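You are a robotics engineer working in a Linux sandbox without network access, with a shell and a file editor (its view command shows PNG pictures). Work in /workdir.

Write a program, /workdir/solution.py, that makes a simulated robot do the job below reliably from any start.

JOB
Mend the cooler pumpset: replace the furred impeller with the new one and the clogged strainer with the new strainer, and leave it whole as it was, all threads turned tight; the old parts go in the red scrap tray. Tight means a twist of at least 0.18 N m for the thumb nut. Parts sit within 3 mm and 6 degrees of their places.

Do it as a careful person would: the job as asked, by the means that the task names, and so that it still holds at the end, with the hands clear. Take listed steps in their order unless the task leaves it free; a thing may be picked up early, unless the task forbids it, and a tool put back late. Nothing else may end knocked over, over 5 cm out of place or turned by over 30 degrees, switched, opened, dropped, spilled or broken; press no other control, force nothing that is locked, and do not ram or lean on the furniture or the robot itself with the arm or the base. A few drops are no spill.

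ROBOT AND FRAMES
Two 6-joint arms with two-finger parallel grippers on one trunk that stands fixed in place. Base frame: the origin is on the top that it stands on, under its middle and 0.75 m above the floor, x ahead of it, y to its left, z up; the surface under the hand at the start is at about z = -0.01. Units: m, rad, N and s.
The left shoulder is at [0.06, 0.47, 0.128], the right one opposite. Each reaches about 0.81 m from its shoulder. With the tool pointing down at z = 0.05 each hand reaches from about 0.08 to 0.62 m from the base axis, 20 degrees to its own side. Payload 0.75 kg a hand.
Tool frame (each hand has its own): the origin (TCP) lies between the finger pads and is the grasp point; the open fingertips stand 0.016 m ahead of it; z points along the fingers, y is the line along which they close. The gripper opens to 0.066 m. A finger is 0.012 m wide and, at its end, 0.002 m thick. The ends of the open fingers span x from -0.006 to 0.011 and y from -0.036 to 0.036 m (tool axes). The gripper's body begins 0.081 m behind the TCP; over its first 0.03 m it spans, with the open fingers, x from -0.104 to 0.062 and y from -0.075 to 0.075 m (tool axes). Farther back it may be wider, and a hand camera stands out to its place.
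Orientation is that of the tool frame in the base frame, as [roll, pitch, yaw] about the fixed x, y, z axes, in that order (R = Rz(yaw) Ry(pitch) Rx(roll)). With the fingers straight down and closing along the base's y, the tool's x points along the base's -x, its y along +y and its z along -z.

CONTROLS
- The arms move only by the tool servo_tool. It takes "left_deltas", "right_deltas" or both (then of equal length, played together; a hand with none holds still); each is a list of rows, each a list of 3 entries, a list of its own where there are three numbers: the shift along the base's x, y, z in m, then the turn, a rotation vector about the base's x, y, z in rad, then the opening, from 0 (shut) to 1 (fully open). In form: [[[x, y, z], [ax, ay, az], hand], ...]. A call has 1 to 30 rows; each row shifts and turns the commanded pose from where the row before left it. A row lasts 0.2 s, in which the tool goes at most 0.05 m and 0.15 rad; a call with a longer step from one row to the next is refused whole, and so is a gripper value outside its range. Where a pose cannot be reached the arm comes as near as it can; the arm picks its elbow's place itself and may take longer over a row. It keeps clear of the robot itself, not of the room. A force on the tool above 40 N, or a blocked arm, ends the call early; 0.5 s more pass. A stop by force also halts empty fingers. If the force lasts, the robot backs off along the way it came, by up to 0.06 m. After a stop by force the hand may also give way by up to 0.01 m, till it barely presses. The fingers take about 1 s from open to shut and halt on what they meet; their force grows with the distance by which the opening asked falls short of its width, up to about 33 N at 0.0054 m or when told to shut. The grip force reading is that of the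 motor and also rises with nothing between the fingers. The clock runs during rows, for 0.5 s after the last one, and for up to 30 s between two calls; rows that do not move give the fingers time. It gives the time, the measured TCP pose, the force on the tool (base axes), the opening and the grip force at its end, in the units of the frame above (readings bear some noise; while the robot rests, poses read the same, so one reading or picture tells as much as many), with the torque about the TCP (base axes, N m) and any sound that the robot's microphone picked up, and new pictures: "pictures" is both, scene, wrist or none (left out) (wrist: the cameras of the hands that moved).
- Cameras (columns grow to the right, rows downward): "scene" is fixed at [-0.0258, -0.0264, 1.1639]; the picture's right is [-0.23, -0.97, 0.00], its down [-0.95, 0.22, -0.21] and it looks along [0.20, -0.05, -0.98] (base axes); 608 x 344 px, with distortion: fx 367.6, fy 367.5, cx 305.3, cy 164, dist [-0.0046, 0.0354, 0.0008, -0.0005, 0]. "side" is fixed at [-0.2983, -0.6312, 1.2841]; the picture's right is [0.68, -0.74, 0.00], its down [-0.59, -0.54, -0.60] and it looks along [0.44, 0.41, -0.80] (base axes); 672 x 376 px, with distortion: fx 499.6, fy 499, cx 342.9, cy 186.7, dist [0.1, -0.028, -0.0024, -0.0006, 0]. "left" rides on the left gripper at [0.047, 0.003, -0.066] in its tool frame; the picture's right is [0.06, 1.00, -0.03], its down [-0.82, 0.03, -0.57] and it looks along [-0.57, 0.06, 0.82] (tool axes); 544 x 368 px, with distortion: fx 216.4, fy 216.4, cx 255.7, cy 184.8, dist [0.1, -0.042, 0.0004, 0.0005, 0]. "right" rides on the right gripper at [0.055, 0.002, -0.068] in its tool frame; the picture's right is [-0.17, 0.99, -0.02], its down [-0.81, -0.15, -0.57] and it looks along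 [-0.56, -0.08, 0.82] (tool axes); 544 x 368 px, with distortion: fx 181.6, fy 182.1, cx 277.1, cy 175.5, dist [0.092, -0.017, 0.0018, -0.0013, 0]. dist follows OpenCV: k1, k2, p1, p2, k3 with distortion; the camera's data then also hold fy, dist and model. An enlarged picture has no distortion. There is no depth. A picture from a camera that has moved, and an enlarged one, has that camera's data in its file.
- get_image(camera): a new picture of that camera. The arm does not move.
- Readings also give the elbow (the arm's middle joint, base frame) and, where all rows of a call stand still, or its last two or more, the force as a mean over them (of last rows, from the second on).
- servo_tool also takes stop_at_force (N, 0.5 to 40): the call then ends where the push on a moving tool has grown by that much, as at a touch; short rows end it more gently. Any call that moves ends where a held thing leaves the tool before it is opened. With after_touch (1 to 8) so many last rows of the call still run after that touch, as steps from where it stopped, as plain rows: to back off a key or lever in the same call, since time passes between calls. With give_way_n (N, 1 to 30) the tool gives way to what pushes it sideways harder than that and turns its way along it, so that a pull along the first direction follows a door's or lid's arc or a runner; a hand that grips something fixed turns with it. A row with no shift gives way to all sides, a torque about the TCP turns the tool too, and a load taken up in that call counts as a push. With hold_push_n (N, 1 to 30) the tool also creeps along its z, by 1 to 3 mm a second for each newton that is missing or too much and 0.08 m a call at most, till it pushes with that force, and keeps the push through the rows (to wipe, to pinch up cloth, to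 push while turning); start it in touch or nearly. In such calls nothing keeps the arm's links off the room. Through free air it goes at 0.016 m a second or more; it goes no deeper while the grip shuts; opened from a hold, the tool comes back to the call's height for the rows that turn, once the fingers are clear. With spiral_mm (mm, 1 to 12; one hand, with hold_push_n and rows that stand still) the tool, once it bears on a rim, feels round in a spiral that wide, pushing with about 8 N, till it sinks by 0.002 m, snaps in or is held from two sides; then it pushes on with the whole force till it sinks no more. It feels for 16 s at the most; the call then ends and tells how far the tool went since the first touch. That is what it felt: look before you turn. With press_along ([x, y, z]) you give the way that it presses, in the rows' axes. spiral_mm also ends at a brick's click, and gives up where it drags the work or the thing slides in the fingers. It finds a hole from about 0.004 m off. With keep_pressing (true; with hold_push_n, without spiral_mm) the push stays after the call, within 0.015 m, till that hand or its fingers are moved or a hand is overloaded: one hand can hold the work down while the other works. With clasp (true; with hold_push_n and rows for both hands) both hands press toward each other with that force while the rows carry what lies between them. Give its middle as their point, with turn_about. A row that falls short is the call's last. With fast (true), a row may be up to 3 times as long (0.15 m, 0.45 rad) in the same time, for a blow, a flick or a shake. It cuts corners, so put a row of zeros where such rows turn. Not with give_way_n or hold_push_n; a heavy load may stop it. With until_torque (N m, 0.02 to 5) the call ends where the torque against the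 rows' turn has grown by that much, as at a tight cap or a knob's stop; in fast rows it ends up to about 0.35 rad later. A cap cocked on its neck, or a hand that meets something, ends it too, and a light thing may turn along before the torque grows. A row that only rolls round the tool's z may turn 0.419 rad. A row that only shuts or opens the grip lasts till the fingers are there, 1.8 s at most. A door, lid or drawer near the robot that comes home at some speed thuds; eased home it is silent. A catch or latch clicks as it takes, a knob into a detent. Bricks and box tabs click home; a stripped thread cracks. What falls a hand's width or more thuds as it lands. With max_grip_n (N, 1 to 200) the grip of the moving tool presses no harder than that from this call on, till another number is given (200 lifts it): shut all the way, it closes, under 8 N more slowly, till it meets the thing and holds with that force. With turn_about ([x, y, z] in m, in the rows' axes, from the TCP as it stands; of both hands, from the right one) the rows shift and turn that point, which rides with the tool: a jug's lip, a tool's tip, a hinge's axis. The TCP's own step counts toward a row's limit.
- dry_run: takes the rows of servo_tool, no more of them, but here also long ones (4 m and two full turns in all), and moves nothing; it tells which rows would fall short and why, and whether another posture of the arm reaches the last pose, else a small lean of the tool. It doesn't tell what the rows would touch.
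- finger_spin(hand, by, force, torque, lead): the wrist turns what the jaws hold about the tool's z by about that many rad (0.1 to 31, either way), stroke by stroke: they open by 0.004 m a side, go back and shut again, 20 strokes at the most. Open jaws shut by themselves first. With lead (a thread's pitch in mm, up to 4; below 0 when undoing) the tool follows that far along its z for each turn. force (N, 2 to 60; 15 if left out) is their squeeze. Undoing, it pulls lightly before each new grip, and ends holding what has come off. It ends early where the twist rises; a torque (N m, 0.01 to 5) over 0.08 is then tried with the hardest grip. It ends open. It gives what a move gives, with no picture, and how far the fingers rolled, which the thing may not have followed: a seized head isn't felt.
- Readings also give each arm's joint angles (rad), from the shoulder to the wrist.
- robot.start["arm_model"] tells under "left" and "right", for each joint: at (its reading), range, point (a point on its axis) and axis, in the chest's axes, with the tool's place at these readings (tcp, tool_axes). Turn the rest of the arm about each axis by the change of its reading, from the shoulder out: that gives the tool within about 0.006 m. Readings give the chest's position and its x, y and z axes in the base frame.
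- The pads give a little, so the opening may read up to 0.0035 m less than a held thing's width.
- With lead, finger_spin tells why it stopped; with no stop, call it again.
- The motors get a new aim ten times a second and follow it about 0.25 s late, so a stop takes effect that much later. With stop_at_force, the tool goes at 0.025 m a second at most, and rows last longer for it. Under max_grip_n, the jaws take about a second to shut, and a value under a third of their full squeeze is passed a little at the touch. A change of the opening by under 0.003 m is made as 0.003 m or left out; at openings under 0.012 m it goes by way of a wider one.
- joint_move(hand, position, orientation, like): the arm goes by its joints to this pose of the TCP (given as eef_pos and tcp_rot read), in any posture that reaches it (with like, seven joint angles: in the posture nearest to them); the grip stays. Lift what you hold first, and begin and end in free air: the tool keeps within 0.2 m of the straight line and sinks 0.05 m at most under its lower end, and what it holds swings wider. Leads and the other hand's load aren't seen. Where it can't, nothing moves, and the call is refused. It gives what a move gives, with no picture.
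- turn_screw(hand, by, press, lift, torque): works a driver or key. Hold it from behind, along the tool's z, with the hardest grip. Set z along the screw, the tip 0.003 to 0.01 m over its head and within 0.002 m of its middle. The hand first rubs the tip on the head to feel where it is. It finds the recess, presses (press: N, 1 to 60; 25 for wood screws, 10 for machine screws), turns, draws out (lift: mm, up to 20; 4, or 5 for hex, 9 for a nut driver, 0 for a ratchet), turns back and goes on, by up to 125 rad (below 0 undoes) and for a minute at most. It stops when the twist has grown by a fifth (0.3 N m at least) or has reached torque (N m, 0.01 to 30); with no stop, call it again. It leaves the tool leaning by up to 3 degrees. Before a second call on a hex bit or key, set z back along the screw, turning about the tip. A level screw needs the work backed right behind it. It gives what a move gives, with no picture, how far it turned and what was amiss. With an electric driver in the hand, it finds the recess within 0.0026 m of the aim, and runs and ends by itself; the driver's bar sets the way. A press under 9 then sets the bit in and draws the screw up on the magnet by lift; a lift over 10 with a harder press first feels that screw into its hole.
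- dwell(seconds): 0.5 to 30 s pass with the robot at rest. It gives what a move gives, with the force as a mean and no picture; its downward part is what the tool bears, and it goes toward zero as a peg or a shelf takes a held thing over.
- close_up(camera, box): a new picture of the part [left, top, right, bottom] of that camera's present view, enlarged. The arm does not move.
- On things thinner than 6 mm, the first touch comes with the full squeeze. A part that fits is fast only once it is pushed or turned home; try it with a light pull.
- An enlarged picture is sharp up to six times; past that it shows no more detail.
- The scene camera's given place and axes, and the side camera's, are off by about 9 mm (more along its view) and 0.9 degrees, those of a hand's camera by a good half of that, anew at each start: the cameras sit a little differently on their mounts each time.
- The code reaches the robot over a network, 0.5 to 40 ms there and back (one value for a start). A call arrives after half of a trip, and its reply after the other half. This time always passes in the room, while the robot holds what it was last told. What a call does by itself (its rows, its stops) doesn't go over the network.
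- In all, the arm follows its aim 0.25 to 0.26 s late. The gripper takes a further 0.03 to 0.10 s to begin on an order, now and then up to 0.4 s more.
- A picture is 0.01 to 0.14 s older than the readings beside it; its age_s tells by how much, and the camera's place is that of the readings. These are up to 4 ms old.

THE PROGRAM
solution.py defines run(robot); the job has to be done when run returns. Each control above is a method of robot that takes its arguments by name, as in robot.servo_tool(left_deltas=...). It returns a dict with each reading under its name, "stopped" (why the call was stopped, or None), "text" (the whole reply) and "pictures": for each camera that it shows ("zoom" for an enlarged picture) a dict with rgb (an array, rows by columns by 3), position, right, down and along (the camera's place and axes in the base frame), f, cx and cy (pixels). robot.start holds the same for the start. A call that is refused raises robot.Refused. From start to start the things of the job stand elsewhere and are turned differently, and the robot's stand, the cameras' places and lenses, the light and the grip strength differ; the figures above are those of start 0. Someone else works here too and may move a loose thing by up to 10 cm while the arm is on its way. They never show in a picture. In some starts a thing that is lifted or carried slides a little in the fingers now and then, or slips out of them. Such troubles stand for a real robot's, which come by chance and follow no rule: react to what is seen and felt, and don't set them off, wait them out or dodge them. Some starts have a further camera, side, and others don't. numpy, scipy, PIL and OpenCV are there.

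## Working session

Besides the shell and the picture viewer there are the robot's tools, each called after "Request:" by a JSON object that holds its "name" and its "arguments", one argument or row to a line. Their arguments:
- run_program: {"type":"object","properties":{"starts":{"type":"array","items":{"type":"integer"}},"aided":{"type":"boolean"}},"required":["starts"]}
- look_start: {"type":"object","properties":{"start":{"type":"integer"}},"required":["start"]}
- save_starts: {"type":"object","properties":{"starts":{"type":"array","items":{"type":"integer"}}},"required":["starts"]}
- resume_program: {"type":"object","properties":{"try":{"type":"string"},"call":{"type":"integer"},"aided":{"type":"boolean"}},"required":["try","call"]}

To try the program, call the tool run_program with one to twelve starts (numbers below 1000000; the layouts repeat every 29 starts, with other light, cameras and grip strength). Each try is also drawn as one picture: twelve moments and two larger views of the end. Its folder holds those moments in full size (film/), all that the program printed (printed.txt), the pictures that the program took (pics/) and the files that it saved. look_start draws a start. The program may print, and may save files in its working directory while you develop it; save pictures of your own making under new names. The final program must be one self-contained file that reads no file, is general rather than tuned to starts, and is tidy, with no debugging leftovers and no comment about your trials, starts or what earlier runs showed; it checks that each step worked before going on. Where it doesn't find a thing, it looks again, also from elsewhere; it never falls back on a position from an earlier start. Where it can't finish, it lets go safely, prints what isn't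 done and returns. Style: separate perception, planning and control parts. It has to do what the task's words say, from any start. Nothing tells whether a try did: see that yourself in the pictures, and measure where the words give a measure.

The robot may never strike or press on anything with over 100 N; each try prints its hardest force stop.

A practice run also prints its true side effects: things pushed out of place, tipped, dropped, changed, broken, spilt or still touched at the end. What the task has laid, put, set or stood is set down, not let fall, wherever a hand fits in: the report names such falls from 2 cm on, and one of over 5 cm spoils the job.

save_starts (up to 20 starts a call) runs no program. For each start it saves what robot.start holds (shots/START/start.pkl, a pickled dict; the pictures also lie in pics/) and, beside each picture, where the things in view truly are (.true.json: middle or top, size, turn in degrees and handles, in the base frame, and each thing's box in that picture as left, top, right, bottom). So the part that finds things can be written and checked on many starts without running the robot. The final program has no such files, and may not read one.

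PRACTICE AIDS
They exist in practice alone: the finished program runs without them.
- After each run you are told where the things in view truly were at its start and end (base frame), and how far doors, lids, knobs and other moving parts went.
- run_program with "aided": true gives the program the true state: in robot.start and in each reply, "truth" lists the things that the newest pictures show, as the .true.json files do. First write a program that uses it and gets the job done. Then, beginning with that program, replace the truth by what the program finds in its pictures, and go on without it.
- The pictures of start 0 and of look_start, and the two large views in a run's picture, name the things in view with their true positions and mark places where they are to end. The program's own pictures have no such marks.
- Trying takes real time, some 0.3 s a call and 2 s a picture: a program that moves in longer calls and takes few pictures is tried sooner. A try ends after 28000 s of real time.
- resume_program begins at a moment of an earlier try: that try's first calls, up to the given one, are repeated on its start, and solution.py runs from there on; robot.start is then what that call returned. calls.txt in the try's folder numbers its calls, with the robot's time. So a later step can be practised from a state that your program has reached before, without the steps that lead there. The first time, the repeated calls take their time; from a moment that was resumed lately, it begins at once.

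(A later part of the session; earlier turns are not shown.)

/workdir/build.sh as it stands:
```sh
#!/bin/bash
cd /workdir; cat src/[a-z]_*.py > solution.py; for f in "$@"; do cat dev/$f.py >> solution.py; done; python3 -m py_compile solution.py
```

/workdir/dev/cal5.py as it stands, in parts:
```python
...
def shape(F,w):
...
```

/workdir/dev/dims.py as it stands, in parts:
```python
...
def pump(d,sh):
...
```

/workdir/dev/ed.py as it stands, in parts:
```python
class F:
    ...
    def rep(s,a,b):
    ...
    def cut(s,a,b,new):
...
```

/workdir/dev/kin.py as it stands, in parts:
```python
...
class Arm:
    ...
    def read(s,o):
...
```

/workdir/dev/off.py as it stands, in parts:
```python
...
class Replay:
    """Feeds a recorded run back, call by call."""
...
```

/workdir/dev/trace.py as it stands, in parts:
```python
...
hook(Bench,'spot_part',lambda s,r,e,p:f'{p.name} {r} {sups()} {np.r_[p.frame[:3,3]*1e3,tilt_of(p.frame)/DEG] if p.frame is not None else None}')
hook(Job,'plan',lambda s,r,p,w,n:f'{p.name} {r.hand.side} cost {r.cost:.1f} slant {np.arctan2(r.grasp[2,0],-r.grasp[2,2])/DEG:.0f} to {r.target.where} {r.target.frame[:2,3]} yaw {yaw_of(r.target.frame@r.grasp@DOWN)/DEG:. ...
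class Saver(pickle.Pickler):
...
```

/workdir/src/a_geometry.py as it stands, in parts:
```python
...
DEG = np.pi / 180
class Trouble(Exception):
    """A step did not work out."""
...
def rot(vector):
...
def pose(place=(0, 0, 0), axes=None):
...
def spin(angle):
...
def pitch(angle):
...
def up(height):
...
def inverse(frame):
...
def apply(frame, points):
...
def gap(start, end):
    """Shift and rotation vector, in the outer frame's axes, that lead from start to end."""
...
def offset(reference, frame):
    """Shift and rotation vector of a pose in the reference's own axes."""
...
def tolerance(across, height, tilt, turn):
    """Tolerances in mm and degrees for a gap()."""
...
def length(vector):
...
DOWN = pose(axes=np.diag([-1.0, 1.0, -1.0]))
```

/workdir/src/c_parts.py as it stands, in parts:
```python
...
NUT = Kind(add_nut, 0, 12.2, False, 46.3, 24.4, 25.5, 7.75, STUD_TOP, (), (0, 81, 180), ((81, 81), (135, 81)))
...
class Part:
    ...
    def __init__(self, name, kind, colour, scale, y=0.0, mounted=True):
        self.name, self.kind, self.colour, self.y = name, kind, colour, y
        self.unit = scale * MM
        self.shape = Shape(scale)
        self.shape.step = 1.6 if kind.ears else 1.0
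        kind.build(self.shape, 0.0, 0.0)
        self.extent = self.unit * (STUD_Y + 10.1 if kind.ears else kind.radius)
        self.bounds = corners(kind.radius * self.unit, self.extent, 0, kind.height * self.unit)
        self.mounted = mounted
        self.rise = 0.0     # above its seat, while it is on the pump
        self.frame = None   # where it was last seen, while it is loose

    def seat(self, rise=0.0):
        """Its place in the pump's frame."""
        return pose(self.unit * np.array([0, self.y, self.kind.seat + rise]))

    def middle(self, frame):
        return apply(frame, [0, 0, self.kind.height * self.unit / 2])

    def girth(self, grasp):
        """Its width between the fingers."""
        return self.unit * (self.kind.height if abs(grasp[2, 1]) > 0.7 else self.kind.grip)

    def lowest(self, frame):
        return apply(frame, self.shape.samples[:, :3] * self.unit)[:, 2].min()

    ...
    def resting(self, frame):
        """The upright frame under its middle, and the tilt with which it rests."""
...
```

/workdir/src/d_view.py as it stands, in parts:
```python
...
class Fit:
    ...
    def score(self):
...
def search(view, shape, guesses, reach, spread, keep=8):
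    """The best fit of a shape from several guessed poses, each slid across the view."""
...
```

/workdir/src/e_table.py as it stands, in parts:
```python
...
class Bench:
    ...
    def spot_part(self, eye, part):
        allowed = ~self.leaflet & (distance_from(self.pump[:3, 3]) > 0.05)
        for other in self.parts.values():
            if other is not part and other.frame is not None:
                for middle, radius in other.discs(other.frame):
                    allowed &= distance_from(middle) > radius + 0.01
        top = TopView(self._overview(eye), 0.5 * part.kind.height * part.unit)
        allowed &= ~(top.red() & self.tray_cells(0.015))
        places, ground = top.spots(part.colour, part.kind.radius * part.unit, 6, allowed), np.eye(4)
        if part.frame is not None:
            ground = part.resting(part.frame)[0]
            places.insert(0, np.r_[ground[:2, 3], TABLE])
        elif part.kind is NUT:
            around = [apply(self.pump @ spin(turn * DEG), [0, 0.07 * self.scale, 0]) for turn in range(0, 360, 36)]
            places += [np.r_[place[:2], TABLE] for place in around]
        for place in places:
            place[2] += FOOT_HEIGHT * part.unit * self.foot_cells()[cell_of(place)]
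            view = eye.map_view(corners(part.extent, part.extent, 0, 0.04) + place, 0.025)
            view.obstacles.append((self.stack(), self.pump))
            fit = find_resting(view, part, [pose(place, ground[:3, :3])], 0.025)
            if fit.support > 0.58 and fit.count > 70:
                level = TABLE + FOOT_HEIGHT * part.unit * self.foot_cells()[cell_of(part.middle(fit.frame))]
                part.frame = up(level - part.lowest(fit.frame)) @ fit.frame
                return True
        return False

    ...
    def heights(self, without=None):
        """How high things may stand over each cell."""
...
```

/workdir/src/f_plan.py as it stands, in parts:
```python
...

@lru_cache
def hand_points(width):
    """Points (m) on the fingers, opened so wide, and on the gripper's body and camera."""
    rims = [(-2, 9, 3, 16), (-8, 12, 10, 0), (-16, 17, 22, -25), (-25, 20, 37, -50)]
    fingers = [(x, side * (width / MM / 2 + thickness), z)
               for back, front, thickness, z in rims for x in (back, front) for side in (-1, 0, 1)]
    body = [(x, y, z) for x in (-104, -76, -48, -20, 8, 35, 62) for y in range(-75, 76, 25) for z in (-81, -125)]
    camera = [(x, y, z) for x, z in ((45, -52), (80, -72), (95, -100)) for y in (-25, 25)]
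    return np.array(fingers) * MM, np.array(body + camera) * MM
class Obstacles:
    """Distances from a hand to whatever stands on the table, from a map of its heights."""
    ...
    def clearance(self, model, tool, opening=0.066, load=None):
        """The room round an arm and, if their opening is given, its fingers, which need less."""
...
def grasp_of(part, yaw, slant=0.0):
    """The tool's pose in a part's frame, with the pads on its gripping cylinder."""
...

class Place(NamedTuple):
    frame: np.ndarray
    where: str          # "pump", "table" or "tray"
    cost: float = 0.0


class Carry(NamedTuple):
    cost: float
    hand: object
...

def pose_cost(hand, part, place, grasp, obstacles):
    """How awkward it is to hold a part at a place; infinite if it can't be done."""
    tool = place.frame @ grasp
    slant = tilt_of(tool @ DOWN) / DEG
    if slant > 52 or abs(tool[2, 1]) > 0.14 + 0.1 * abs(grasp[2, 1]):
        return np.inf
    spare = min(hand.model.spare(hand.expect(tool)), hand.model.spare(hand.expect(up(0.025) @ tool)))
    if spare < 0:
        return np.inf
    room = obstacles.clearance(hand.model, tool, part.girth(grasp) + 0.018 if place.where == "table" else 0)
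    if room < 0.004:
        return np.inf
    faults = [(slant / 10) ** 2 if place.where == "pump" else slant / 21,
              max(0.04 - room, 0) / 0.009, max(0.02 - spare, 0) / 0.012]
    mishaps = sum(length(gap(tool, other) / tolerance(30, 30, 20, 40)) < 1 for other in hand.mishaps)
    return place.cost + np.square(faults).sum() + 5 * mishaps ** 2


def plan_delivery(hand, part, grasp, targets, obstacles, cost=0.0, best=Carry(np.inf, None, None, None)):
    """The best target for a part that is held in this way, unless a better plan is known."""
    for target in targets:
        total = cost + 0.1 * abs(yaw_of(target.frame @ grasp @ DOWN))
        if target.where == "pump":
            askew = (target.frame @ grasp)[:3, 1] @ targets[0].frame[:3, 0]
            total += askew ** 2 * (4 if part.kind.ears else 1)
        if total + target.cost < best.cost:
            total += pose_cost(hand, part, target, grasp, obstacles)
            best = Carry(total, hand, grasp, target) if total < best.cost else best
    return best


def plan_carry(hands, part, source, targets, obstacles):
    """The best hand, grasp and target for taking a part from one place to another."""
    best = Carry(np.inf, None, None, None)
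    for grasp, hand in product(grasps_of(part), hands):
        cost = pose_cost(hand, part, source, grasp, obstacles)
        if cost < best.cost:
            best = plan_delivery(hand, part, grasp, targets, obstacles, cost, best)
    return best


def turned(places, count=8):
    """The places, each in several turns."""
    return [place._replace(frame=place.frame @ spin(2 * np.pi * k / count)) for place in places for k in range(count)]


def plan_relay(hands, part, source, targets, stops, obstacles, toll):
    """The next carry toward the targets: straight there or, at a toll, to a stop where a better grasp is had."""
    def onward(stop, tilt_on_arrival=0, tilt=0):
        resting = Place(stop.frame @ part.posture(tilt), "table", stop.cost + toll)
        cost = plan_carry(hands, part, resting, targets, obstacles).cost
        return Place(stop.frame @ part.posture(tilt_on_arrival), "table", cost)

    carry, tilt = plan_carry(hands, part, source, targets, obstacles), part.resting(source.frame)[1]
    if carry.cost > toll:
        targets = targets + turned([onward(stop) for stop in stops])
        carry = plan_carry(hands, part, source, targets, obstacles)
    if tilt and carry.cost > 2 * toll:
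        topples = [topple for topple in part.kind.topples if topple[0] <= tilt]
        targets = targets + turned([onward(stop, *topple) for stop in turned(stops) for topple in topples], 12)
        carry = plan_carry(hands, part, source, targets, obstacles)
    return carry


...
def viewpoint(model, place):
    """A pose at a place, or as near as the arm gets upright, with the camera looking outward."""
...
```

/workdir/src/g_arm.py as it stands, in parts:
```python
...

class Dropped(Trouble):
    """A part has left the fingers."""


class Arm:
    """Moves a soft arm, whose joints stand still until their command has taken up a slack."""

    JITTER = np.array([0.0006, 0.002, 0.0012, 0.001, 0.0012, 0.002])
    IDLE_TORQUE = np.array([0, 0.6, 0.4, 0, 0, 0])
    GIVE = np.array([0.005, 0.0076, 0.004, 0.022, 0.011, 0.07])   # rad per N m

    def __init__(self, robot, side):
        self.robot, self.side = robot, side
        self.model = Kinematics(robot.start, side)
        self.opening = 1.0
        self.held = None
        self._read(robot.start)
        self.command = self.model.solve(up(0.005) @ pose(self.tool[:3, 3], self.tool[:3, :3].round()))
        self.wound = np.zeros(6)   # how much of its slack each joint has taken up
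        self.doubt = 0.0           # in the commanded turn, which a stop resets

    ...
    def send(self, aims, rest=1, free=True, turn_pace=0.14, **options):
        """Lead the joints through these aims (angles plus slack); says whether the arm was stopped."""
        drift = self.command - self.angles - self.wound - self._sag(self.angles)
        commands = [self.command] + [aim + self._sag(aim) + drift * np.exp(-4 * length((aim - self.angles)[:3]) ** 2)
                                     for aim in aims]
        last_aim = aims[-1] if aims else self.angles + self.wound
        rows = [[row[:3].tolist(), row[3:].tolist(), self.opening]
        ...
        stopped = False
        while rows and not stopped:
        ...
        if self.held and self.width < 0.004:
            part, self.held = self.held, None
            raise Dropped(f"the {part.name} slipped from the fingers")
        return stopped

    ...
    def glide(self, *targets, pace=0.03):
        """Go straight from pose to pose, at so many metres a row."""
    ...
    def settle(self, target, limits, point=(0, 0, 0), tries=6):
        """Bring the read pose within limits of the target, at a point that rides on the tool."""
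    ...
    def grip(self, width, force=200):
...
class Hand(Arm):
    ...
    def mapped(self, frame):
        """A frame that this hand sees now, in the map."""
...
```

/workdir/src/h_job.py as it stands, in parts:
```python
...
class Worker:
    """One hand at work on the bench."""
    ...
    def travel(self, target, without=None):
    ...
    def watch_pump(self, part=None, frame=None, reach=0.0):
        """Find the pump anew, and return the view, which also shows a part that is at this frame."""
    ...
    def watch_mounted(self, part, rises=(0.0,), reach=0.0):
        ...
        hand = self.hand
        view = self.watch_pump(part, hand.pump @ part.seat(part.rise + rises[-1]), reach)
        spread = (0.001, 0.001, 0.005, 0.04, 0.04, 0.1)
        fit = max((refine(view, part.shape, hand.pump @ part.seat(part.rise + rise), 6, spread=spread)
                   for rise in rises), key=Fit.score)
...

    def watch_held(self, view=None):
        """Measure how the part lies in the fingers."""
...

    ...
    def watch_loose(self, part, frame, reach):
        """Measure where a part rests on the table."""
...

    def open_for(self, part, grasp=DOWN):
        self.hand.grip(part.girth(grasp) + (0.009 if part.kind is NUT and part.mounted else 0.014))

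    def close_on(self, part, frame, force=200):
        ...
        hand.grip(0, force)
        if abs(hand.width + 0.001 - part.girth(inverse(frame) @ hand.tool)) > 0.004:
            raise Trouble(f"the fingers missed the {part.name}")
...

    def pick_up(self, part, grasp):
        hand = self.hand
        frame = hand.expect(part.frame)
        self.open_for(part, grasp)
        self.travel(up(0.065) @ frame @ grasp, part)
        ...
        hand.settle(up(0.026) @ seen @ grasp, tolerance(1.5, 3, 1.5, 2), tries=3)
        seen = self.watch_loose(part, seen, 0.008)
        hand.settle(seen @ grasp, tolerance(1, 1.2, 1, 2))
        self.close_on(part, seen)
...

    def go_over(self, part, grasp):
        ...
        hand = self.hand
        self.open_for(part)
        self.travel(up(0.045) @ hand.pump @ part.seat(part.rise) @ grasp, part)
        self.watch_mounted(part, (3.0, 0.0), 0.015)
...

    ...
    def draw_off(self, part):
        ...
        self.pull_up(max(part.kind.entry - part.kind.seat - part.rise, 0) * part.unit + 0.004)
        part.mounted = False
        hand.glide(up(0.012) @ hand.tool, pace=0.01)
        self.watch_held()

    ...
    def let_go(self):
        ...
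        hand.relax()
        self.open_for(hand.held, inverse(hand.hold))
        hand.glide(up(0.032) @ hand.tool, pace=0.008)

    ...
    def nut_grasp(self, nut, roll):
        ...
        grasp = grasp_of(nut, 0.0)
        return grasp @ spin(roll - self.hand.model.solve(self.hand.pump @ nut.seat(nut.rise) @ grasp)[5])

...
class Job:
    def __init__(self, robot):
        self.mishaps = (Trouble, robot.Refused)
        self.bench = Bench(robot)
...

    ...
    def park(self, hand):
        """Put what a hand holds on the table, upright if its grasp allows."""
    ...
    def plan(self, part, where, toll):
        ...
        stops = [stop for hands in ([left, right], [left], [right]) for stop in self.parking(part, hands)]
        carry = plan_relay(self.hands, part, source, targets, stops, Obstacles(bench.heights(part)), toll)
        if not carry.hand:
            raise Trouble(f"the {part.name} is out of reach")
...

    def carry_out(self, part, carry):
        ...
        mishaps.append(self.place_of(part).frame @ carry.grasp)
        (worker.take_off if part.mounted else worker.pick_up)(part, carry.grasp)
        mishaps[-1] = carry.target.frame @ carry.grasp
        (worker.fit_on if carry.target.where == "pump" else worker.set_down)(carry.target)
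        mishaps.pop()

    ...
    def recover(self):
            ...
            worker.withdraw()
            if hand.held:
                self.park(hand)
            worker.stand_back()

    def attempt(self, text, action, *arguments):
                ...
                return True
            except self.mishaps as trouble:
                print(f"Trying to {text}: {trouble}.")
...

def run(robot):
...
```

```bash
cd /workdir && cat > /tmp/e.py <<'E'
from ed import F
with F('c') as f:
    f.cut("    def girth(self, grasp):","    def lowest",'''    def outline(self, frame):
        return apply(frame, self.shape.samples[:, :3] * self.unit)

''')
    f.rep("return apply(frame, self.shape.samples[:, :3] * self.unit)[:, 2].min()","return self.outline(frame)[:, 2].min()")
with F('f') as f:
    f.cut("@lru_cache\ndef grasps_of","class Place",'''@lru_cache
def grasps_of(part):
    """All grasps of a part, the plainest first."""
    slants = np.r_[0, np.outer([6, 12, 24, 36, 45, 63, 81, 90, 99, 117], [-1, 1]).ravel(), 180]
    return [grasp_of(part, yaw * DEG, slant * DEG) for slant in slants for yaw in range(0, 360, 15)]


''')
    f.rep('''    cost: float
    hand: object
    grasp: np.ndarray
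    target: Place
''','''    cost: float = np.inf
    hand: object = None
    grasp: np.ndarray = None
    target: Place = None
    pushed: bool = False   # by shut fingers, instead of lifted
''')
    f.rep("best=Carry(np.inf, None, None, None)","best=Carry()")
    f.rep("best = Carry(np.inf, None, None, None)","best = Carry()")
    f.rep("def pose_cost(hand, part, place, grasp, obstacles):","def pose_cost(hand, part, place, grasp, obstacles, pushed=False):")
    f.rep(" + 0.1 * abs(grasp[2, 1]):",":")
    f.rep('''    room = obstacles.clearance(hand.model, tool, part.girth(grasp) + 0.018 if''','''    opening = 0.002 if pushed else part.kind.grip * part.unit + 0.018
    room = obstacles.clearance(hand.model, tool, opening if''')
    f.rep('''def turned(places''','''def plan_push(hands, part, pump, obstacles):
    """A short push toward the open table, for a part that can't be grasped where it lies."""
    ground, outline = part.resting(part.frame)[0], part.outline(part.frame)
    source, options = Place(part.frame, "table"), [Carry()]
    for heading in range(0, 360, 30):
        way = (ground @ spin(heading * DEG))[:3, 0]
        if not all(obstacles.distance(outline + step * way + [0, 0, 0.004]) for step in (0.01, 0.02, 0.03, 0.04)):
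            continue
        tip = ground[:3, 3] + way * (((outline - ground[:3, 3]) @ way).min() - 0.008) + [0, 0, 0.008]
        distance = length((ground[:3, 3] + 0.04 * way - pump[:3, 3])[:2])
        target = Place(pose(0.045 * way) @ part.frame, "table", abs(distance - 0.2) / 0.002)
        for hand, yaw, slant in product(hands, range(0, 360, 20), range(-45, 46, 15)):
            tool = pose(tip) @ spin(yaw * DEG) @ pitch(slant * DEG) @ DOWN @ pose([-0.0035, 0, -0.016])
            grasp = inverse(part.frame) @ tool
            cost = sum(pose_cost(hand, part, place, grasp, obstacles, pushed=True) for place in (source, target))
            options.append(Carry(cost, hand, grasp, target, pushed=True))
    return min(options, key=lambda option: option.cost)


def turned(places''')
    f.rep('''    carry, tilt = plan_carry(hands, part, source, targets, obstacles), part''','''    if all(pose_cost(hand, part, source, grasp, obstacles) == np.inf for hand in hands for grasp in grasps_of(part)):
        return Carry()
    carry, tilt = plan_carry(hands, part, source, targets, obstacles), part''')
with F('h') as f:
    f.rep('''    def open_for(self, part, grasp=DOWN):
        self.hand.grip(part.girth(grasp) + (''','''    def open_for(self, part):
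        self.hand.grip(part.kind.grip * part.unit + (''')
    f.rep("part.girth(inverse(frame) @ hand.tool))","part.kind.grip * part.unit)")
    f.rep("self.open_for(hand.held, inverse(hand.hold))","self.open_for(hand.held)")
    f.rep("self.open_for(part, grasp)","self.open_for(part)")
    f.rep('''    def pick_up(self, part, grasp):
''','''    def approach(self, part, grasp):
        """Bring the open fingers to just above a loose part, and return where it is."""
''')
    f.rep('''        seen = self.watch_loose(part, seen, 0.008)
''','''        return self.watch_loose(part, seen, 0.008)

    def push(self, part, grasp, place):
        hand, way = self.hand, place.frame[:3, 3] - part.frame[:3, 3]
        seen = self.approach(part, grasp)
        hand.grip(0)
        hand.settle(seen @ grasp, tolerance(2, 1.5, 2, 3))
        end = pose(way @ hand.mapped(np.eye(4))[:3, :3]) @ seen @ grasp
        hand.glide(end, up(0.03) @ end, pace=0.004)

    def pick_up(self, part, grasp):
        hand, seen = self.hand, self.approach(part, grasp)
''')
    f.rep('''        carry = plan_relay(self.hands, part, source, targets, stops, Obstacles(bench.heights(part)), toll)
''','''        obstacles = Obstacles(bench.heights(part))
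        carry = plan_relay(self.hands, part, source, targets, stops, obstacles, toll)
        if not carry.hand and not part.mounted:
            carry = plan_push(self.hands, part, bench.pump, obstacles)
''')
    f.cut("        (worker.take_off if part.mounted else worker.pick_up)(part, carry.grasp)\n        mishaps[-1]","        mishaps.pop()",'''        if carry.pushed:
            worker.push(part, carry.grasp, carry.target)
        else:
            (worker.take_off if part.mounted else worker.pick_up)(part, carry.grasp)
            mishaps[-1] = carry.target.frame @ carry.grasp
            (worker.fit_on if carry.target.where == "pump" else worker.set_down)(carry.target)
''')
    f.rep("self.mishaps = (Trouble, robot.Refused)","self.setbacks = (Trouble, robot.Refused)")
    f.s=f.s.replace("except self.mishaps","except self.setbacks")
E
cat dev/ed.py; PYTHONPATH=dev python3 /tmp/e.py; sed -i "s/{p.name} {r.hand.side} cost/{p.name} {r.hand.side} {\"PUSH \"*r.pushed}cost/" dev/trace.py; ./build.sh debug trace && awk 'length>120{print FILENAME": "FNR}' src/*.py
python3 -W ignore /tmp/t4.py 033_start63 11 "left nut" pump 2>&1 | tail -1
```

```text
class F:
    def __init__(s,n):
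        import glob
        s.p=n if '/' in n else glob.glob(f'/workdir/src/{n}_*.py')[0];s.s=open(s.p).read()
    def __enter__(s): return s
    def __exit__(s,t,*a):
        if t is None: open(s.p,'w').write(s.s)
    def rep(s,a,b):
        assert a in s.s,a
        s.s=s.s.replace(a,b)
    def cut(s,a,b,new):
        i=s.s.index(a);j=s.s.index(b,i+1) if b else len(s.s);s.s=s.s[:i]+new+s.s[j:]
left 57.17583499776819 -62.79486984499448 table [0.4  0.15] 1.0934720039367676
```

```bash
cd /workdir && cat > /tmp/e.py <<'E'
from ed import F
with F('e') as f:
    f.rep("        elif part.kind is NUT:\n            around","        if part.kind is NUT:\n            around")
with F('c') as f:
    f.rep('''        self.rise = 0.0     # above its seat, while it is on the pump
        self.frame = None   # where it was last seen, while it is loose
''','''        self.rise = 0.0          # above its seat, while it is on the pump
        self.askew = np.eye(4)   # against that place, if it has fallen onto the pump
        self.frame = None        # where it was last seen, while it is loose
''')
    f.rep('''        """Its place in the pump's frame."""
        return pose(self.unit * np.array([0, self.y, self.kind.seat + rise]))
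''','''        """Its place in the pump's frame."""
        return pose(self.unit * np.array([0, self.y, self.kind.seat + rise]))

    def perch(self):
        """Where it now sits in the pump's frame."""
        return self.seat(self.rise) @ self.askew
''')
with F('g') as f:
    f.cut("class Dropped","class Arm","")
    f.rep("        self.held = None\n        self._read","        self.held = self.lost = None\n        self._read")
    f.rep('''            part, self.held = self.held, None
            raise Dropped(f"the {part.name} slipped''','''            self.lost, self.held = self.held, None
            raise Trouble(f"the {self.lost.name} slipped''')
with F('h') as f:
    f.rep('''        view = self.watch_pump(part, hand.pump @ part.seat(part.rise + rises[-1]), reach)
''','''        view = self.watch_pump(part, hand.pump @ up(rises[-1] * part.unit) @ part.perch(), reach)
''')
    f.rep("hand.pump @ part.seat(part.rise + rise), 6,","hand.pump @ up(rise * part.unit) @ part.perch(), 6,")
    f.rep("part.seat(part.rise)","part.perch()")
    f.rep("nut.seat(nut.rise)","nut.perch()")
    f.rep('''    def watch_held(self''','''    def seek_on_pump(self, part):
        """See whether a part that has slipped from the fingers has come to rest on the pump."""
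        hand, entry = self.hand, part.kind.entry - part.kind.seat
        part.mounted = False
        if length(gap(hand.tool, hand.pump)[:2]) > 0.1:
            return
        hand.grip(0.066)
        yaws = range(-20, 31, 10) if part.kind.symmetry else [0]
        turns = [pose(axes=rot(np.array(turn) * DEG)) for turn in product((-12, 0, 12), (-12, 0, 12), yaws)]
        for roll in (0.0, 1.4, -1.4):
            self.travel(viewpoint(hand.model, apply(hand.pump @ part.seat(entry), [0, 0, 0.09])) @ spin(roll))
            view = self.watch_pump(part, hand.pump @ part.seat(entry / 2), 0.03)
            guesses = [hand.pump @ part.seat(rise) @ turn for rise in np.arange(0, entry + 6, 5) for turn in turns]
            fit = search(view, part.shape, guesses, 0.03, (0.01,) * 3 + (0.2,) * 3, 14)
            if fit.score() > 0.5:
                part.mounted, part.rise = True, offset(hand.pump @ part.seat(), fit.frame)[2] / part.unit
                askew = inverse(hand.pump @ part.seat(part.rise)) @ fit.frame
                part.askew = np.eye(4) if part.kind is NUT else askew
                return

    def watch_held(self''')
    f.rep('''        part.mounted = False
        hand.glide(up(0.012)''','''        part.mounted, part.askew = False, np.eye(4)
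        hand.glide(up(0.012)''')
    f.rep('''            if hand.held:
                self.park(hand)
''','''            if hand.lost:
                worker.seek_on_pump(hand.lost)
                hand.lost = None
            if hand.held:
                self.park(hand)
''')
E
PYTHONPATH=dev python3 /tmp/e.py; echo "Arm.lost=None;Part.askew=np.eye(4)
hook(Worker,'seek_on_pump',lambda s,r,p:f'{p.name} {p.mounted} {sups()} rise {p.rise:.1f} {fmt(gap(np.eye(4),p.askew))}')" >> dev/trace.py
cat > dev/chaos.py <<'E'
MAXT=40
SLIPPED=set();Z0=[0,None]
_co=Worker.close_on
def co(s,part,*a,**k):
    _co(s,part,*a,**k);Z0[:]=s.hand.tool[2,3],(part.name,part.mounted)
Worker.close_on=co
_send=Arm.send
def send(s,*a,**k):
    r=_send(s,*a,**k)
    if s.held and s.tool[2,3]>Z0[0]+(0.02 if Z0[1][1] else 0.012) and Z0[1] not in SLIPPED:
        SLIPPED.add(Z0[1]);p=s.held;dz=s.tool[2,3]-Z0[0];s.grip(s.width+.008);s.lost=p
        raise Trouble(f'practice slip of the {p.name} at {dz*1e3:.0f}')
    return r
Arm.send=send
import builtins
def print(*a):
    if 'practice slip' not in a[0]: builtins.print(*a)
E
./build.sh debug trace chaos && awk 'length>120{print FILENAME": "FNR}' src/*.py
```

```text
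(no output)
```

Request:
{"name": "run_program", "arguments": {
  "starts": [0,1,3,4,6,7],
  "aided": true
}}

```text
start 0: the program crashed; ended at 0 s after 0 calls; force stops 0; side effects: none; picture: runs/034_start0/film.png
truly, at the start (base frame, m): new impeller middle [0.13, -0.067, 0.005], turned 19.0 degrees; pump cover middle [0.289, -0.012, 0.128], turned -96.0 degrees; new strainer middle [0.333, -0.266, 0.007], turned 109.0 degrees; thumb nut middle [0.294, 0.038, 0.15], turned -96.0 degrees; thumb nut middle [0.284, -0.062, 0.153], turned 13.0 degrees; clogged strainer middle [0.289, -0.012, 0.14], turned -96.0 degrees; red scrap tray top [0.348, 0.278, -0.005], turned -93.0 degrees; cooler pumpset leaflet middle [0.596, -0.303, 0.122], turned -96.0 degrees; red scrap tray middle [0.348, 0.278, 0.006], turned -93.0 degrees; peg block middle [0.186, -0.381, 0.012], turned -91.0 degrees
truly, at the end (base frame, m): new impeller middle [0.13, -0.067, 0.005], turned 19.0 degrees; pump cover middle [0.289, -0.012, 0.128], turned -96.0 degrees; new strainer middle [0.333, -0.266, 0.007], turned 109.0 degrees; thumb nut middle [0.294, 0.038, 0.15], turned -96.0 degrees; thumb nut middle [0.284, -0.062, 0.153], turned 13.0 degrees; clogged strainer middle [0.289, -0.012, 0.14], turned -96.0 degrees; red scrap tray top [0.348, 0.278, -0.005], turned -93.0 degrees; cooler pumpset leaflet middle [0.596, -0.303, 0.122], turned -96.0 degrees; red scrap tray middle [0.348, 0.278, 0.006], turned -93.0 degrees; peg block middle [0.186, -0.381, 0.012], turned -91.0 degrees
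Traceback (most recent call last):
  File "solution.py", line 2145, in run
    checkpoint(job,k);log('=====',k,text);
                      ~~~^^^^^^^^^^^^^^^^
  File "solution.py", line 2078, in log
    def log(*a): print(f'[{REC[0].calls} {REC[0].t:.0f}]',*a,file=LOG,flush=True)
                 ~~~~~^^^^^^^^^^^^^^^^^^^^^^^^^^^^^^^^^^^^^^^^^^^^^^^^^^^^^^^^^^^
TypeError: print() got an unexpected keyword argument 'file'

During handling of the above exception, another exception occurred:

Traceback (most recent call last):
  File "solution.py", line 2149, in run
    log(traceback.format_exc());print('FAILED',k,text,repr(e))
    ~~~^^^^^^^^^^^^^^^^^^^^^^^^
  File "solution.py", line 2078, in log
    def log(*a): print(f'[{REC[0].calls} {REC[0].t:.0f}]',*a,file=LOG,flush=True)
                 ~~~~~^^^^^^^^^^^^^^^^^^^^^^^^^^^^^^^^^^^^^^^^^^^^^^^^^^^^^^^^^^^
TypeError: print() got an unexpected keyword argument 'file'

During handling of the above exception, another exception occurred:

Traceback (most recent call last):
  File "solution.py", line 2150, in run
    finally: flush_views();pickle.dump(robot.trace,open('trace.pkl','wb'));log('cpu',time.process_time())
                                                                           ~~~^^^^^^^^^^^^^^^^^^^^^^^^^^^
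  File "solution.py", line 2078, in log
    def log(*a): print(f'[{REC[0].calls} {REC[0].t:.0f}]',*a,file=LOG,flush=True)
                 ~~~~~^^^^^^^^^^^^^^^^^^^^^^^^^^^^^^^^^^^^^^^^^^^^^^^^^^^^^^^^^^^
TypeError: print() got an unexpected keyword argument 'file'

start 1: the program crashed; ended at 0 s after 0 calls; force stops 0; side effects: none; picture: runs/034_start1/film.png
truly, at the start (base frame, m): new impeller middle [0.251, -0.337, 0.008], turned 153.0 degrees; pump cover middle [0.338, -0.091, 0.126], turned -85.0 degrees; new strainer middle [0.457, -0.371, 0.01], turned 160.0 degrees; thumb nut middle [0.333, -0.043, 0.147], turned -85.0 degrees; thumb nut middle [0.342, -0.139, 0.149], turned -44.0 degrees; clogged strainer middle [0.338, -0.091, 0.137], turned -85.0 degrees; red scrap tray top [0.197, 0.176, -0.002], turned -86.0 degrees; peg block middle [0.303, -0.511, 0.015], turned -117.0 degrees
truly, at the end (base frame, m): new impeller middle [0.251, -0.337, 0.008], turned 153.0 degrees; pump cover middle [0.338, -0.091, 0.126], turned -85.0 degrees; new strainer middle [0.457, -0.371, 0.01], turned 160.0 degrees; thumb nut middle [0.333, -0.043, 0.147], turned -85.0 degrees; thumb nut middle [0.342, -0.139, 0.149], turned -44.0 degrees; clogged strainer middle [0.338, -0.091, 0.137], turned -85.0 degrees; red scrap tray top [0.197, 0.176, -0.002], turned -86.0 degrees; peg block middle [0.303, -0.511, 0.015], turned -117.0 degrees
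Traceback (most recent call last):
  File "solution.py", line 2145, in run
    checkpoint(job,k);log('=====',k,text);
                      ~~~^^^^^^^^^^^^^^^^
  File "solution.py", line 2078, in log
    def log(*a): print(f'[{REC[0].calls} {REC[0].t:.0f}]',*a,file=LOG,flush=True)
                 ~~~~~^^^^^^^^^^^^^^^^^^^^^^^^^^^^^^^^^^^^^^^^^^^^^^^^^^^^^^^^^^^
TypeError: print() got an unexpected keyword argument 'file'

During handling of the above exception, another exception occurred:

Traceback (most recent call last):
  File "solution.py", line 2149, in run
    log(traceback.format_exc());print('FAILED',k,text,repr(e))
    ~~~^^^^^^^^^^^^^^^^^^^^^^^^
  File "solution.py", line 2078, in log
    def log(*a): print(f'[{REC[0].calls} {REC[0].t:.0f}]',*a,file=LOG,flush=True)
                 ~~~~~^^^^^^^^^^^^^^^^^^^^^^^^^^^^^^^^^^^^^^^^^^^^^^^^^^^^^^^^^^^
TypeError: print() got an unexpected keyword argument 'file'

During handling of the above exception, another exception occurred:

Traceback (most recent call last):
  File "solution.py", line 2150, in run
    finally: flush_views();pickle.dump(robot.trace,open('trace.pkl','wb'));log('cpu',time.process_time())
                                                                           ~~~^^^^^^^^^^^^^^^^^^^^^^^^^^^
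  File "solution.py", line 2078, in log
    def log(*a): print(f'[{REC[0].calls} {REC[0].t:.0f}]',*a,file=LOG,flush=True)
                 ~~~~~^^^^^^^^^^^^^^^^^^^^^^^^^^^^^^^^^^^^^^^^^^^^^^^^^^^^^^^^^^^
TypeError: print() got an unexpected keyword argument 'file'

start 3: the program crashed; ended at 0 s after 0 calls; force stops 0; side effects: none; picture: runs/034_start3/film.png
truly, at the start (base frame, m): new impeller middle [0.085, -0.213, 0.006], turned 70.0 degrees; pump cover middle [0.227, -0.025, 0.128], turned -85.0 degrees; new strainer middle [0.287, -0.231, 0.008], turned -51.0 degrees; thumb nut middle [0.222, 0.025, 0.15], turned -85.0 degrees; thumb nut middle [0.231, -0.075, 0.15], turned -85.0 degrees; clogged strainer middle [0.227, -0.025, 0.14], turned -85.0 degrees; red scrap tray top [0.268, 0.305, -0.005], turned -43.0 degrees; cooler pumpset leaflet middle [0.556, -0.135, 0.118], turned -80.0 degrees; red scrap tray middle [0.268, 0.305, 0.007], turned -43.0 degrees; peg block middle [0.269, -0.414, 0.004], turned -62.0 degrees
truly, at the end (base frame, m): new impeller middle [0.085, -0.213, 0.006], turned 70.0 degrees; pump cover middle [0.227, -0.025, 0.128], turned -85.0 degrees; new strainer middle [0.287, -0.231, 0.008], turned -51.0 degrees; thumb nut middle [0.222, 0.025, 0.15], turned -85.0 degrees; thumb nut middle [0.231, -0.075, 0.15], turned -85.0 degrees; clogged strainer middle [0.227, -0.025, 0.14], turned -85.0 degrees; red scrap tray top [0.268, 0.305, -0.005], turned -43.0 degrees; cooler pumpset leaflet middle [0.556, -0.135, 0.118], turned -80.0 degrees; red scrap tray middle [0.268, 0.305, 0.007], turned -43.0 degrees; peg block middle [0.269, -0.414, 0.004], turned -62.0 degrees
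Traceback (most recent call last):
  File "solution.py", line 2145, in run
    checkpoint(job,k);log('=====',k,text);
                      ~~~^^^^^^^^^^^^^^^^
  File "solution.py", line 2078, in log
    def log(*a): print(f'[{REC[0].calls} {REC[0].t:.0f}]',*a,file=LOG,flush=True)
                 ~~~~~^^^^^^^^^^^^^^^^^^^^^^^^^^^^^^^^^^^^^^^^^^^^^^^^^^^^^^^^^^^
TypeError: print() got an unexpected keyword argument 'file'

During handling of the above exception, another exception occurred:

Traceback (most recent call last):
  File "solution.py", line 2149, in run
    log(traceback.format_exc());print('FAILED',k,text,repr(e))
    ~~~^^^^^^^^^^^^^^^^^^^^^^^^
  File "solution.py", line 2078, in log
    def log(*a): print(f'[{REC[0].calls} {REC[0].t:.0f}]',*a,file=LOG,flush=True)
                 ~~~~~^^^^^^^^^^^^^^^^^^^^^^^^^^^^^^^^^^^^^^^^^^^^^^^^^^^^^^^^^^^
TypeError: print() got an unexpected keyword argument 'file'

During handling of the above exception, another exception occurred:

Traceback (most recent call last):
  File "solution.py", line 2150, in run
    finally: flush_views();pickle.dump(robot.trace,open('trace.pkl','wb'));log('cpu',time.process_time())
                                                                           ~~~^^^^^^^^^^^^^^^^^^^^^^^^^^^
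  File "solution.py", line 2078, in log
    def log(*a): print(f'[{REC[0].calls} {REC[0].t:.0f}]',*a,file=LOG,flush=True)
                 ~~~~~^^^^^^^^^^^^^^^^^^^^^^^^^^^^^^^^^^^^^^^^^^^^^^^^^^^^^^^^^^^
TypeError: print() got an unexpected keyword argument 'file'

start 4: the program crashed; ended at 0 s after 0 calls; force stops 0; side effects: none; picture: runs/034_start4/film.png
truly, at the start (base frame, m): new impeller middle [0.177, -0.091, 0.012], turned -132.0 degrees; pump cover middle [0.289, -0.069, 0.144], turned -86.0 degrees; new strainer middle [0.1, -0.269, 0.014], turned -107.0 degrees; thumb nut middle [0.285, -0.015, 0.17], turned 90.0 degrees; thumb nut middle [0.293, -0.123, 0.168], turned -86.0 degrees; clogged strainer middle [0.289, -0.069, 0.157], turned -86.0 degrees; red scrap tray top [0.37, 0.226, 0.0], turned -118.0 degrees; peg block middle [0.324, -0.446, 0.019], turned -117.0 degrees; cooler pumpset leaflet middle [0.583, -0.198, 0.119], turned -70.0 degrees; red scrap tray middle [0.37, 0.226, 0.011], turned -118.0 degrees
truly, at the end (base frame, m): new impeller middle [0.177, -0.091, 0.012], turned -132.0 degrees; pump cover middle [0.289, -0.069, 0.144], turned -86.0 degrees; new strainer middle [0.1, -0.269, 0.014], turned -107.0 degrees; thumb nut middle [0.285, -0.015, 0.17], turned 90.0 degrees; thumb nut middle [0.293, -0.123, 0.168], turned -86.0 degrees; clogged strainer middle [0.289, -0.069, 0.157], turned -86.0 degrees; red scrap tray top [0.37, 0.226, 0.0], turned -118.0 degrees; peg block middle [0.324, -0.446, 0.019], turned -117.0 degrees; cooler pumpset leaflet middle [0.583, -0.198, 0.119], turned -70.0 degrees; red scrap tray middle [0.37, 0.226, 0.011], turned -118.0 degrees
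Traceback (most recent call last):
  File "solution.py", line 2145, in run
    checkpoint(job,k);log('=====',k,text);
                      ~~~^^^^^^^^^^^^^^^^
  File "solution.py", line 2078, in log
    def log(*a): print(f'[{REC[0].calls} {REC[0].t:.0f}]',*a,file=LOG,flush=True)
                 ~~~~~^^^^^^^^^^^^^^^^^^^^^^^^^^^^^^^^^^^^^^^^^^^^^^^^^^^^^^^^^^^
TypeError: print() got an unexpected keyword argument 'file'

During handling of the above exception, another exception occurred:

Traceback (most recent call last):
  File "solution.py", line 2149, in run
    log(traceback.format_exc());print('FAILED',k,text,repr(e))
    ~~~^^^^^^^^^^^^^^^^^^^^^^^^
  File "solution.py", line 2078, in log
    def log(*a): print(f'[{REC[0].calls} {REC[0].t:.0f}]',*a,file=LOG,flush=True)
                 ~~~~~^^^^^^^^^^^^^^^^^^^^^^^^^^^^^^^^^^^^^^^^^^^^^^^^^^^^^^^^^^^
TypeError: print() got an unexpected keyword argument 'file'

During handling of the above exception, another exception occurred:

Traceback (most recent call last):
  File "solution.py", line 2150, in run
    finally: flush_views();pickle.dump(robot.trace,open('trace.pkl','wb'));log('cpu',time.process_time())
                                                                           ~~~^^^^^^^^^^^^^^^^^^^^^^^^^^^
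  File "solution.py", line 2078, in log
    def log(*a): print(f'[{REC[0].calls} {REC[0].t:.0f}]',*a,file=LOG,flush=True)
                 ~~~~~^^^^^^^^^^^^^^^^^^^^^^^^^^^^^^^^^^^^^^^^^^^^^^^^^^^^^^^^^^^
TypeError: print() got an unexpected keyword argument 'file'

start 6: the program crashed; ended at 0 s after 0 calls; force stops 0; side effects: none; picture: runs/034_start6/film.png
truly, at the start (base frame, m): new impeller middle [0.236, -0.241, 0.014], turned 133.0 degrees; pump cover middle [0.275, -0.035, 0.147], turned -87.0 degrees; new strainer middle [0.352, -0.273, 0.016], turned -48.0 degrees; thumb nut middle [0.272, 0.02, 0.172], turned -87.0 degrees; thumb nut middle [0.279, -0.089, 0.172], turned -87.0 degrees; clogged strainer middle [0.275, -0.035, 0.16], turned -87.0 degrees; red scrap tray top [0.406, 0.256, 0.002], turned -109.0 degrees; cooler pumpset leaflet middle [0.585, -0.234, 0.129], turned -82.0 degrees; peg block middle [0.254, -0.371, 0.012], turned -52.0 degrees; red scrap tray middle [0.406, 0.256, 0.013], turned -109.0 degrees
truly, at the end (base frame, m): new impeller middle [0.236, -0.241, 0.014], turned 133.0 degrees; pump cover middle [0.275, -0.035, 0.147], turned -87.0 degrees; new strainer middle [0.352, -0.273, 0.016], turned -48.0 degrees; thumb nut middle [0.272, 0.02, 0.172], turned -87.0 degrees; thumb nut middle [0.279, -0.089, 0.172], turned -87.0 degrees; clogged strainer middle [0.275, -0.035, 0.16], turned -87.0 degrees; red scrap tray top [0.406, 0.256, 0.002], turned -109.0 degrees; cooler pumpset leaflet middle [0.585, -0.234, 0.129], turned -82.0 degrees; peg block middle [0.254, -0.371, 0.012], turned -52.0 degrees; red scrap tray middle [0.406, 0.256, 0.013], turned -109.0 degrees
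Traceback (most recent call last):
  File "solution.py", line 2145, in run
    checkpoint(job,k);log('=====',k,text);
                      ~~~^^^^^^^^^^^^^^^^
  File "solution.py", line 2078, in log
    def log(*a): print(f'[{REC[0].calls} {REC[0].t:.0f}]',*a,file=LOG,flush=True)
                 ~~~~~^^^^^^^^^^^^^^^^^^^^^^^^^^^^^^^^^^^^^^^^^^^^^^^^^^^^^^^^^^^
TypeError: print() got an unexpected keyword argument 'file'

During handling of the above exception, another exception occurred:

Traceback (most recent call last):
  File "solution.py", line 2149, in run
    log(traceback.format_exc());print('FAILED',k,text,repr(e))
    ~~~^^^^^^^^^^^^^^^^^^^^^^^^
  File "solution.py", line 2078, in log
    def log(*a): print(f'[{REC[0].calls} {REC[0].t:.0f}]',*a,file=LOG,flush=True)
                 ~~~~~^^^^^^^^^^^^^^^^^^^^^^^^^^^^^^^^^^^^^^^^^^^^^^^^^^^^^^^^^^^
TypeError: print() got an unexpected keyword argument 'file'

During handling of the above exception, another exception occurred:

Traceback (most recent call last):
  File "solution.py", line 2150, in run
    finally: flush_views();pickle.dump(robot.trace,open('trace.pkl','wb'));log('cpu',time.process_time())
                                                                           ~~~^^^^^^^^^^^^^^^^^^^^^^^^^^^
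  File "solution.py", line 2078, in log
    def log(*a): print(f'[{REC[0].calls} {REC[0].t:.0f}]',*a,file=LOG,flush=True)
                 ~~~~~^^^^^^^^^^^^^^^^^^^^^^^^^^^^^^^^^^^^^^^^^^^^^^^^^^^^^^^^^^^
TypeError: print() got an unexpected keyword argument 'file'

start 7: the program crashed; ended at 0 s after 0 calls; force stops 0; side effects: none; picture: runs/034_start7/film.png
truly, at the start (base frame, m): new impeller middle [0.337, -0.232, 0.005], turned -178.0 degrees; pump cover middle [0.329, -0.028, 0.131], turned -96.0 degrees; new strainer middle [0.214, -0.142, 0.007], turned 22.0 degrees; thumb nut middle [0.334, 0.024, 0.154], turned -96.0 degrees; thumb nut middle [0.324, -0.079, 0.154], turned -96.0 degrees; clogged strainer middle [0.329, -0.028, 0.144], turned -96.0 degrees; red scrap tray top [0.202, 0.235, -0.006], turned -110.0 degrees; red scrap tray middle [0.202, 0.235, 0.006], turned -110.0 degrees; cooler pumpset leaflet middle [0.587, -0.246, 0.122], turned -98.0 degrees; peg block middle [0.228, -0.449, 0.003], turned -142.0 degrees
truly, at the end (base frame, m): new impeller middle [0.337, -0.232, 0.005], turned -178.0 degrees; pump cover middle [0.329, -0.028, 0.131], turned -96.0 degrees; new strainer middle [0.214, -0.142, 0.007], turned 22.0 degrees; thumb nut middle [0.334, 0.024, 0.154], turned -96.0 degrees; thumb nut middle [0.324, -0.079, 0.154], turned -96.0 degrees; clogged strainer middle [0.329, -0.028, 0.144], turned -96.0 degrees; red scrap tray top [0.202, 0.235, -0.006], turned -110.0 degrees; red scrap tray middle [0.202, 0.235, 0.006], turned -110.0 degrees; cooler pumpset leaflet middle [0.587, -0.246, 0.122], turned -98.0 degrees; peg block middle [0.228, -0.449, 0.003], turned -142.0 degrees
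Traceback (most recent call last):
  File "solution.py", line 2145, in run
    checkpoint(job,k);log('=====',k,text);
                      ~~~^^^^^^^^^^^^^^^^
  File "solution.py", line 2078, in log
    def log(*a): print(f'[{REC[0].calls} {REC[0].t:.0f}]',*a,file=LOG,flush=True)
                 ~~~~~^^^^^^^^^^^^^^^^^^^^^^^^^^^^^^^^^^^^^^^^^^^^^^^^^^^^^^^^^^^
TypeError: print() got an unexpected keyword argument 'file'

During handling of the above exception, another exception occurred:

Traceback (most recent call last):
  File "solution.py", line 2149, in run
    log(traceback.format_exc());print('FAILED',k,text,repr(e))
    ~~~^^^^^^^^^^^^^^^^^^^^^^^^
  File "solution.py", line 2078, in log
    def log(*a): print(f'[{REC[0].calls} {REC[0].t:.0f}]',*a,file=LOG,flush=True)
                 ~~~~~^^^^^^^^^^^^^^^^^^^^^^^^^^^^^^^^^^^^^^^^^^^^^^^^^^^^^^^^^^^
TypeError: print() got an unexpected keyword argument 'file'

During handling of the above exception, another exception occurred:

Traceback (most recent call last):
  File "solution.py", line 2150, in run
    finally: flush_views();pickle.dump(robot.trace,open('trace.pkl','wb'));log('cpu',time.process_time())
                                                                           ~~~^^^^^^^^^^^^^^^^^^^^^^^^^^^
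  File "solution.py", line 2078, in log
    def log(*a): print(f'[{REC[0].calls} {REC[0].t:.0f}]',*a,file=LOG,flush=True)
                 ~~~~~^^^^^^^^^^^^^^^^^^^^^^^^^^^^^^^^^^^^^^^^^^^^^^^^^^^^^^^^^^^
TypeError: print() got an unexpected keyword argument 'file'
```

```bash
cd /workdir && sed -i 's/^def print(\*a):/def print(*a,**k):/; s/builtins.print(\*a)/builtins.print(*a,**k)/' dev/chaos.py && ./build.sh debug trace chaos && cat > dev/smoke.py <<'E'
exec(open('/workdir/dev/off.py').read())
MAXT=1
run(Replay('033_start39',39))
print(''.join(open('log.txt').readlines()[-5:])[-700:])
E
timeout 300 python3 -W ignore dev/smoke.py | cut -c1-200; python3 -m pyflakes src/*.py 2>&1 | head -1
```

```text
FAILED 2 take off the left nut ValueError('105 is not in list')
  File "<string>", line 26, in call
  File "<string>", line 18, in pic
ValueError: 105 is not in list

[103 193] cpu 41.028870792
python3.13: No module named pyflakes
```

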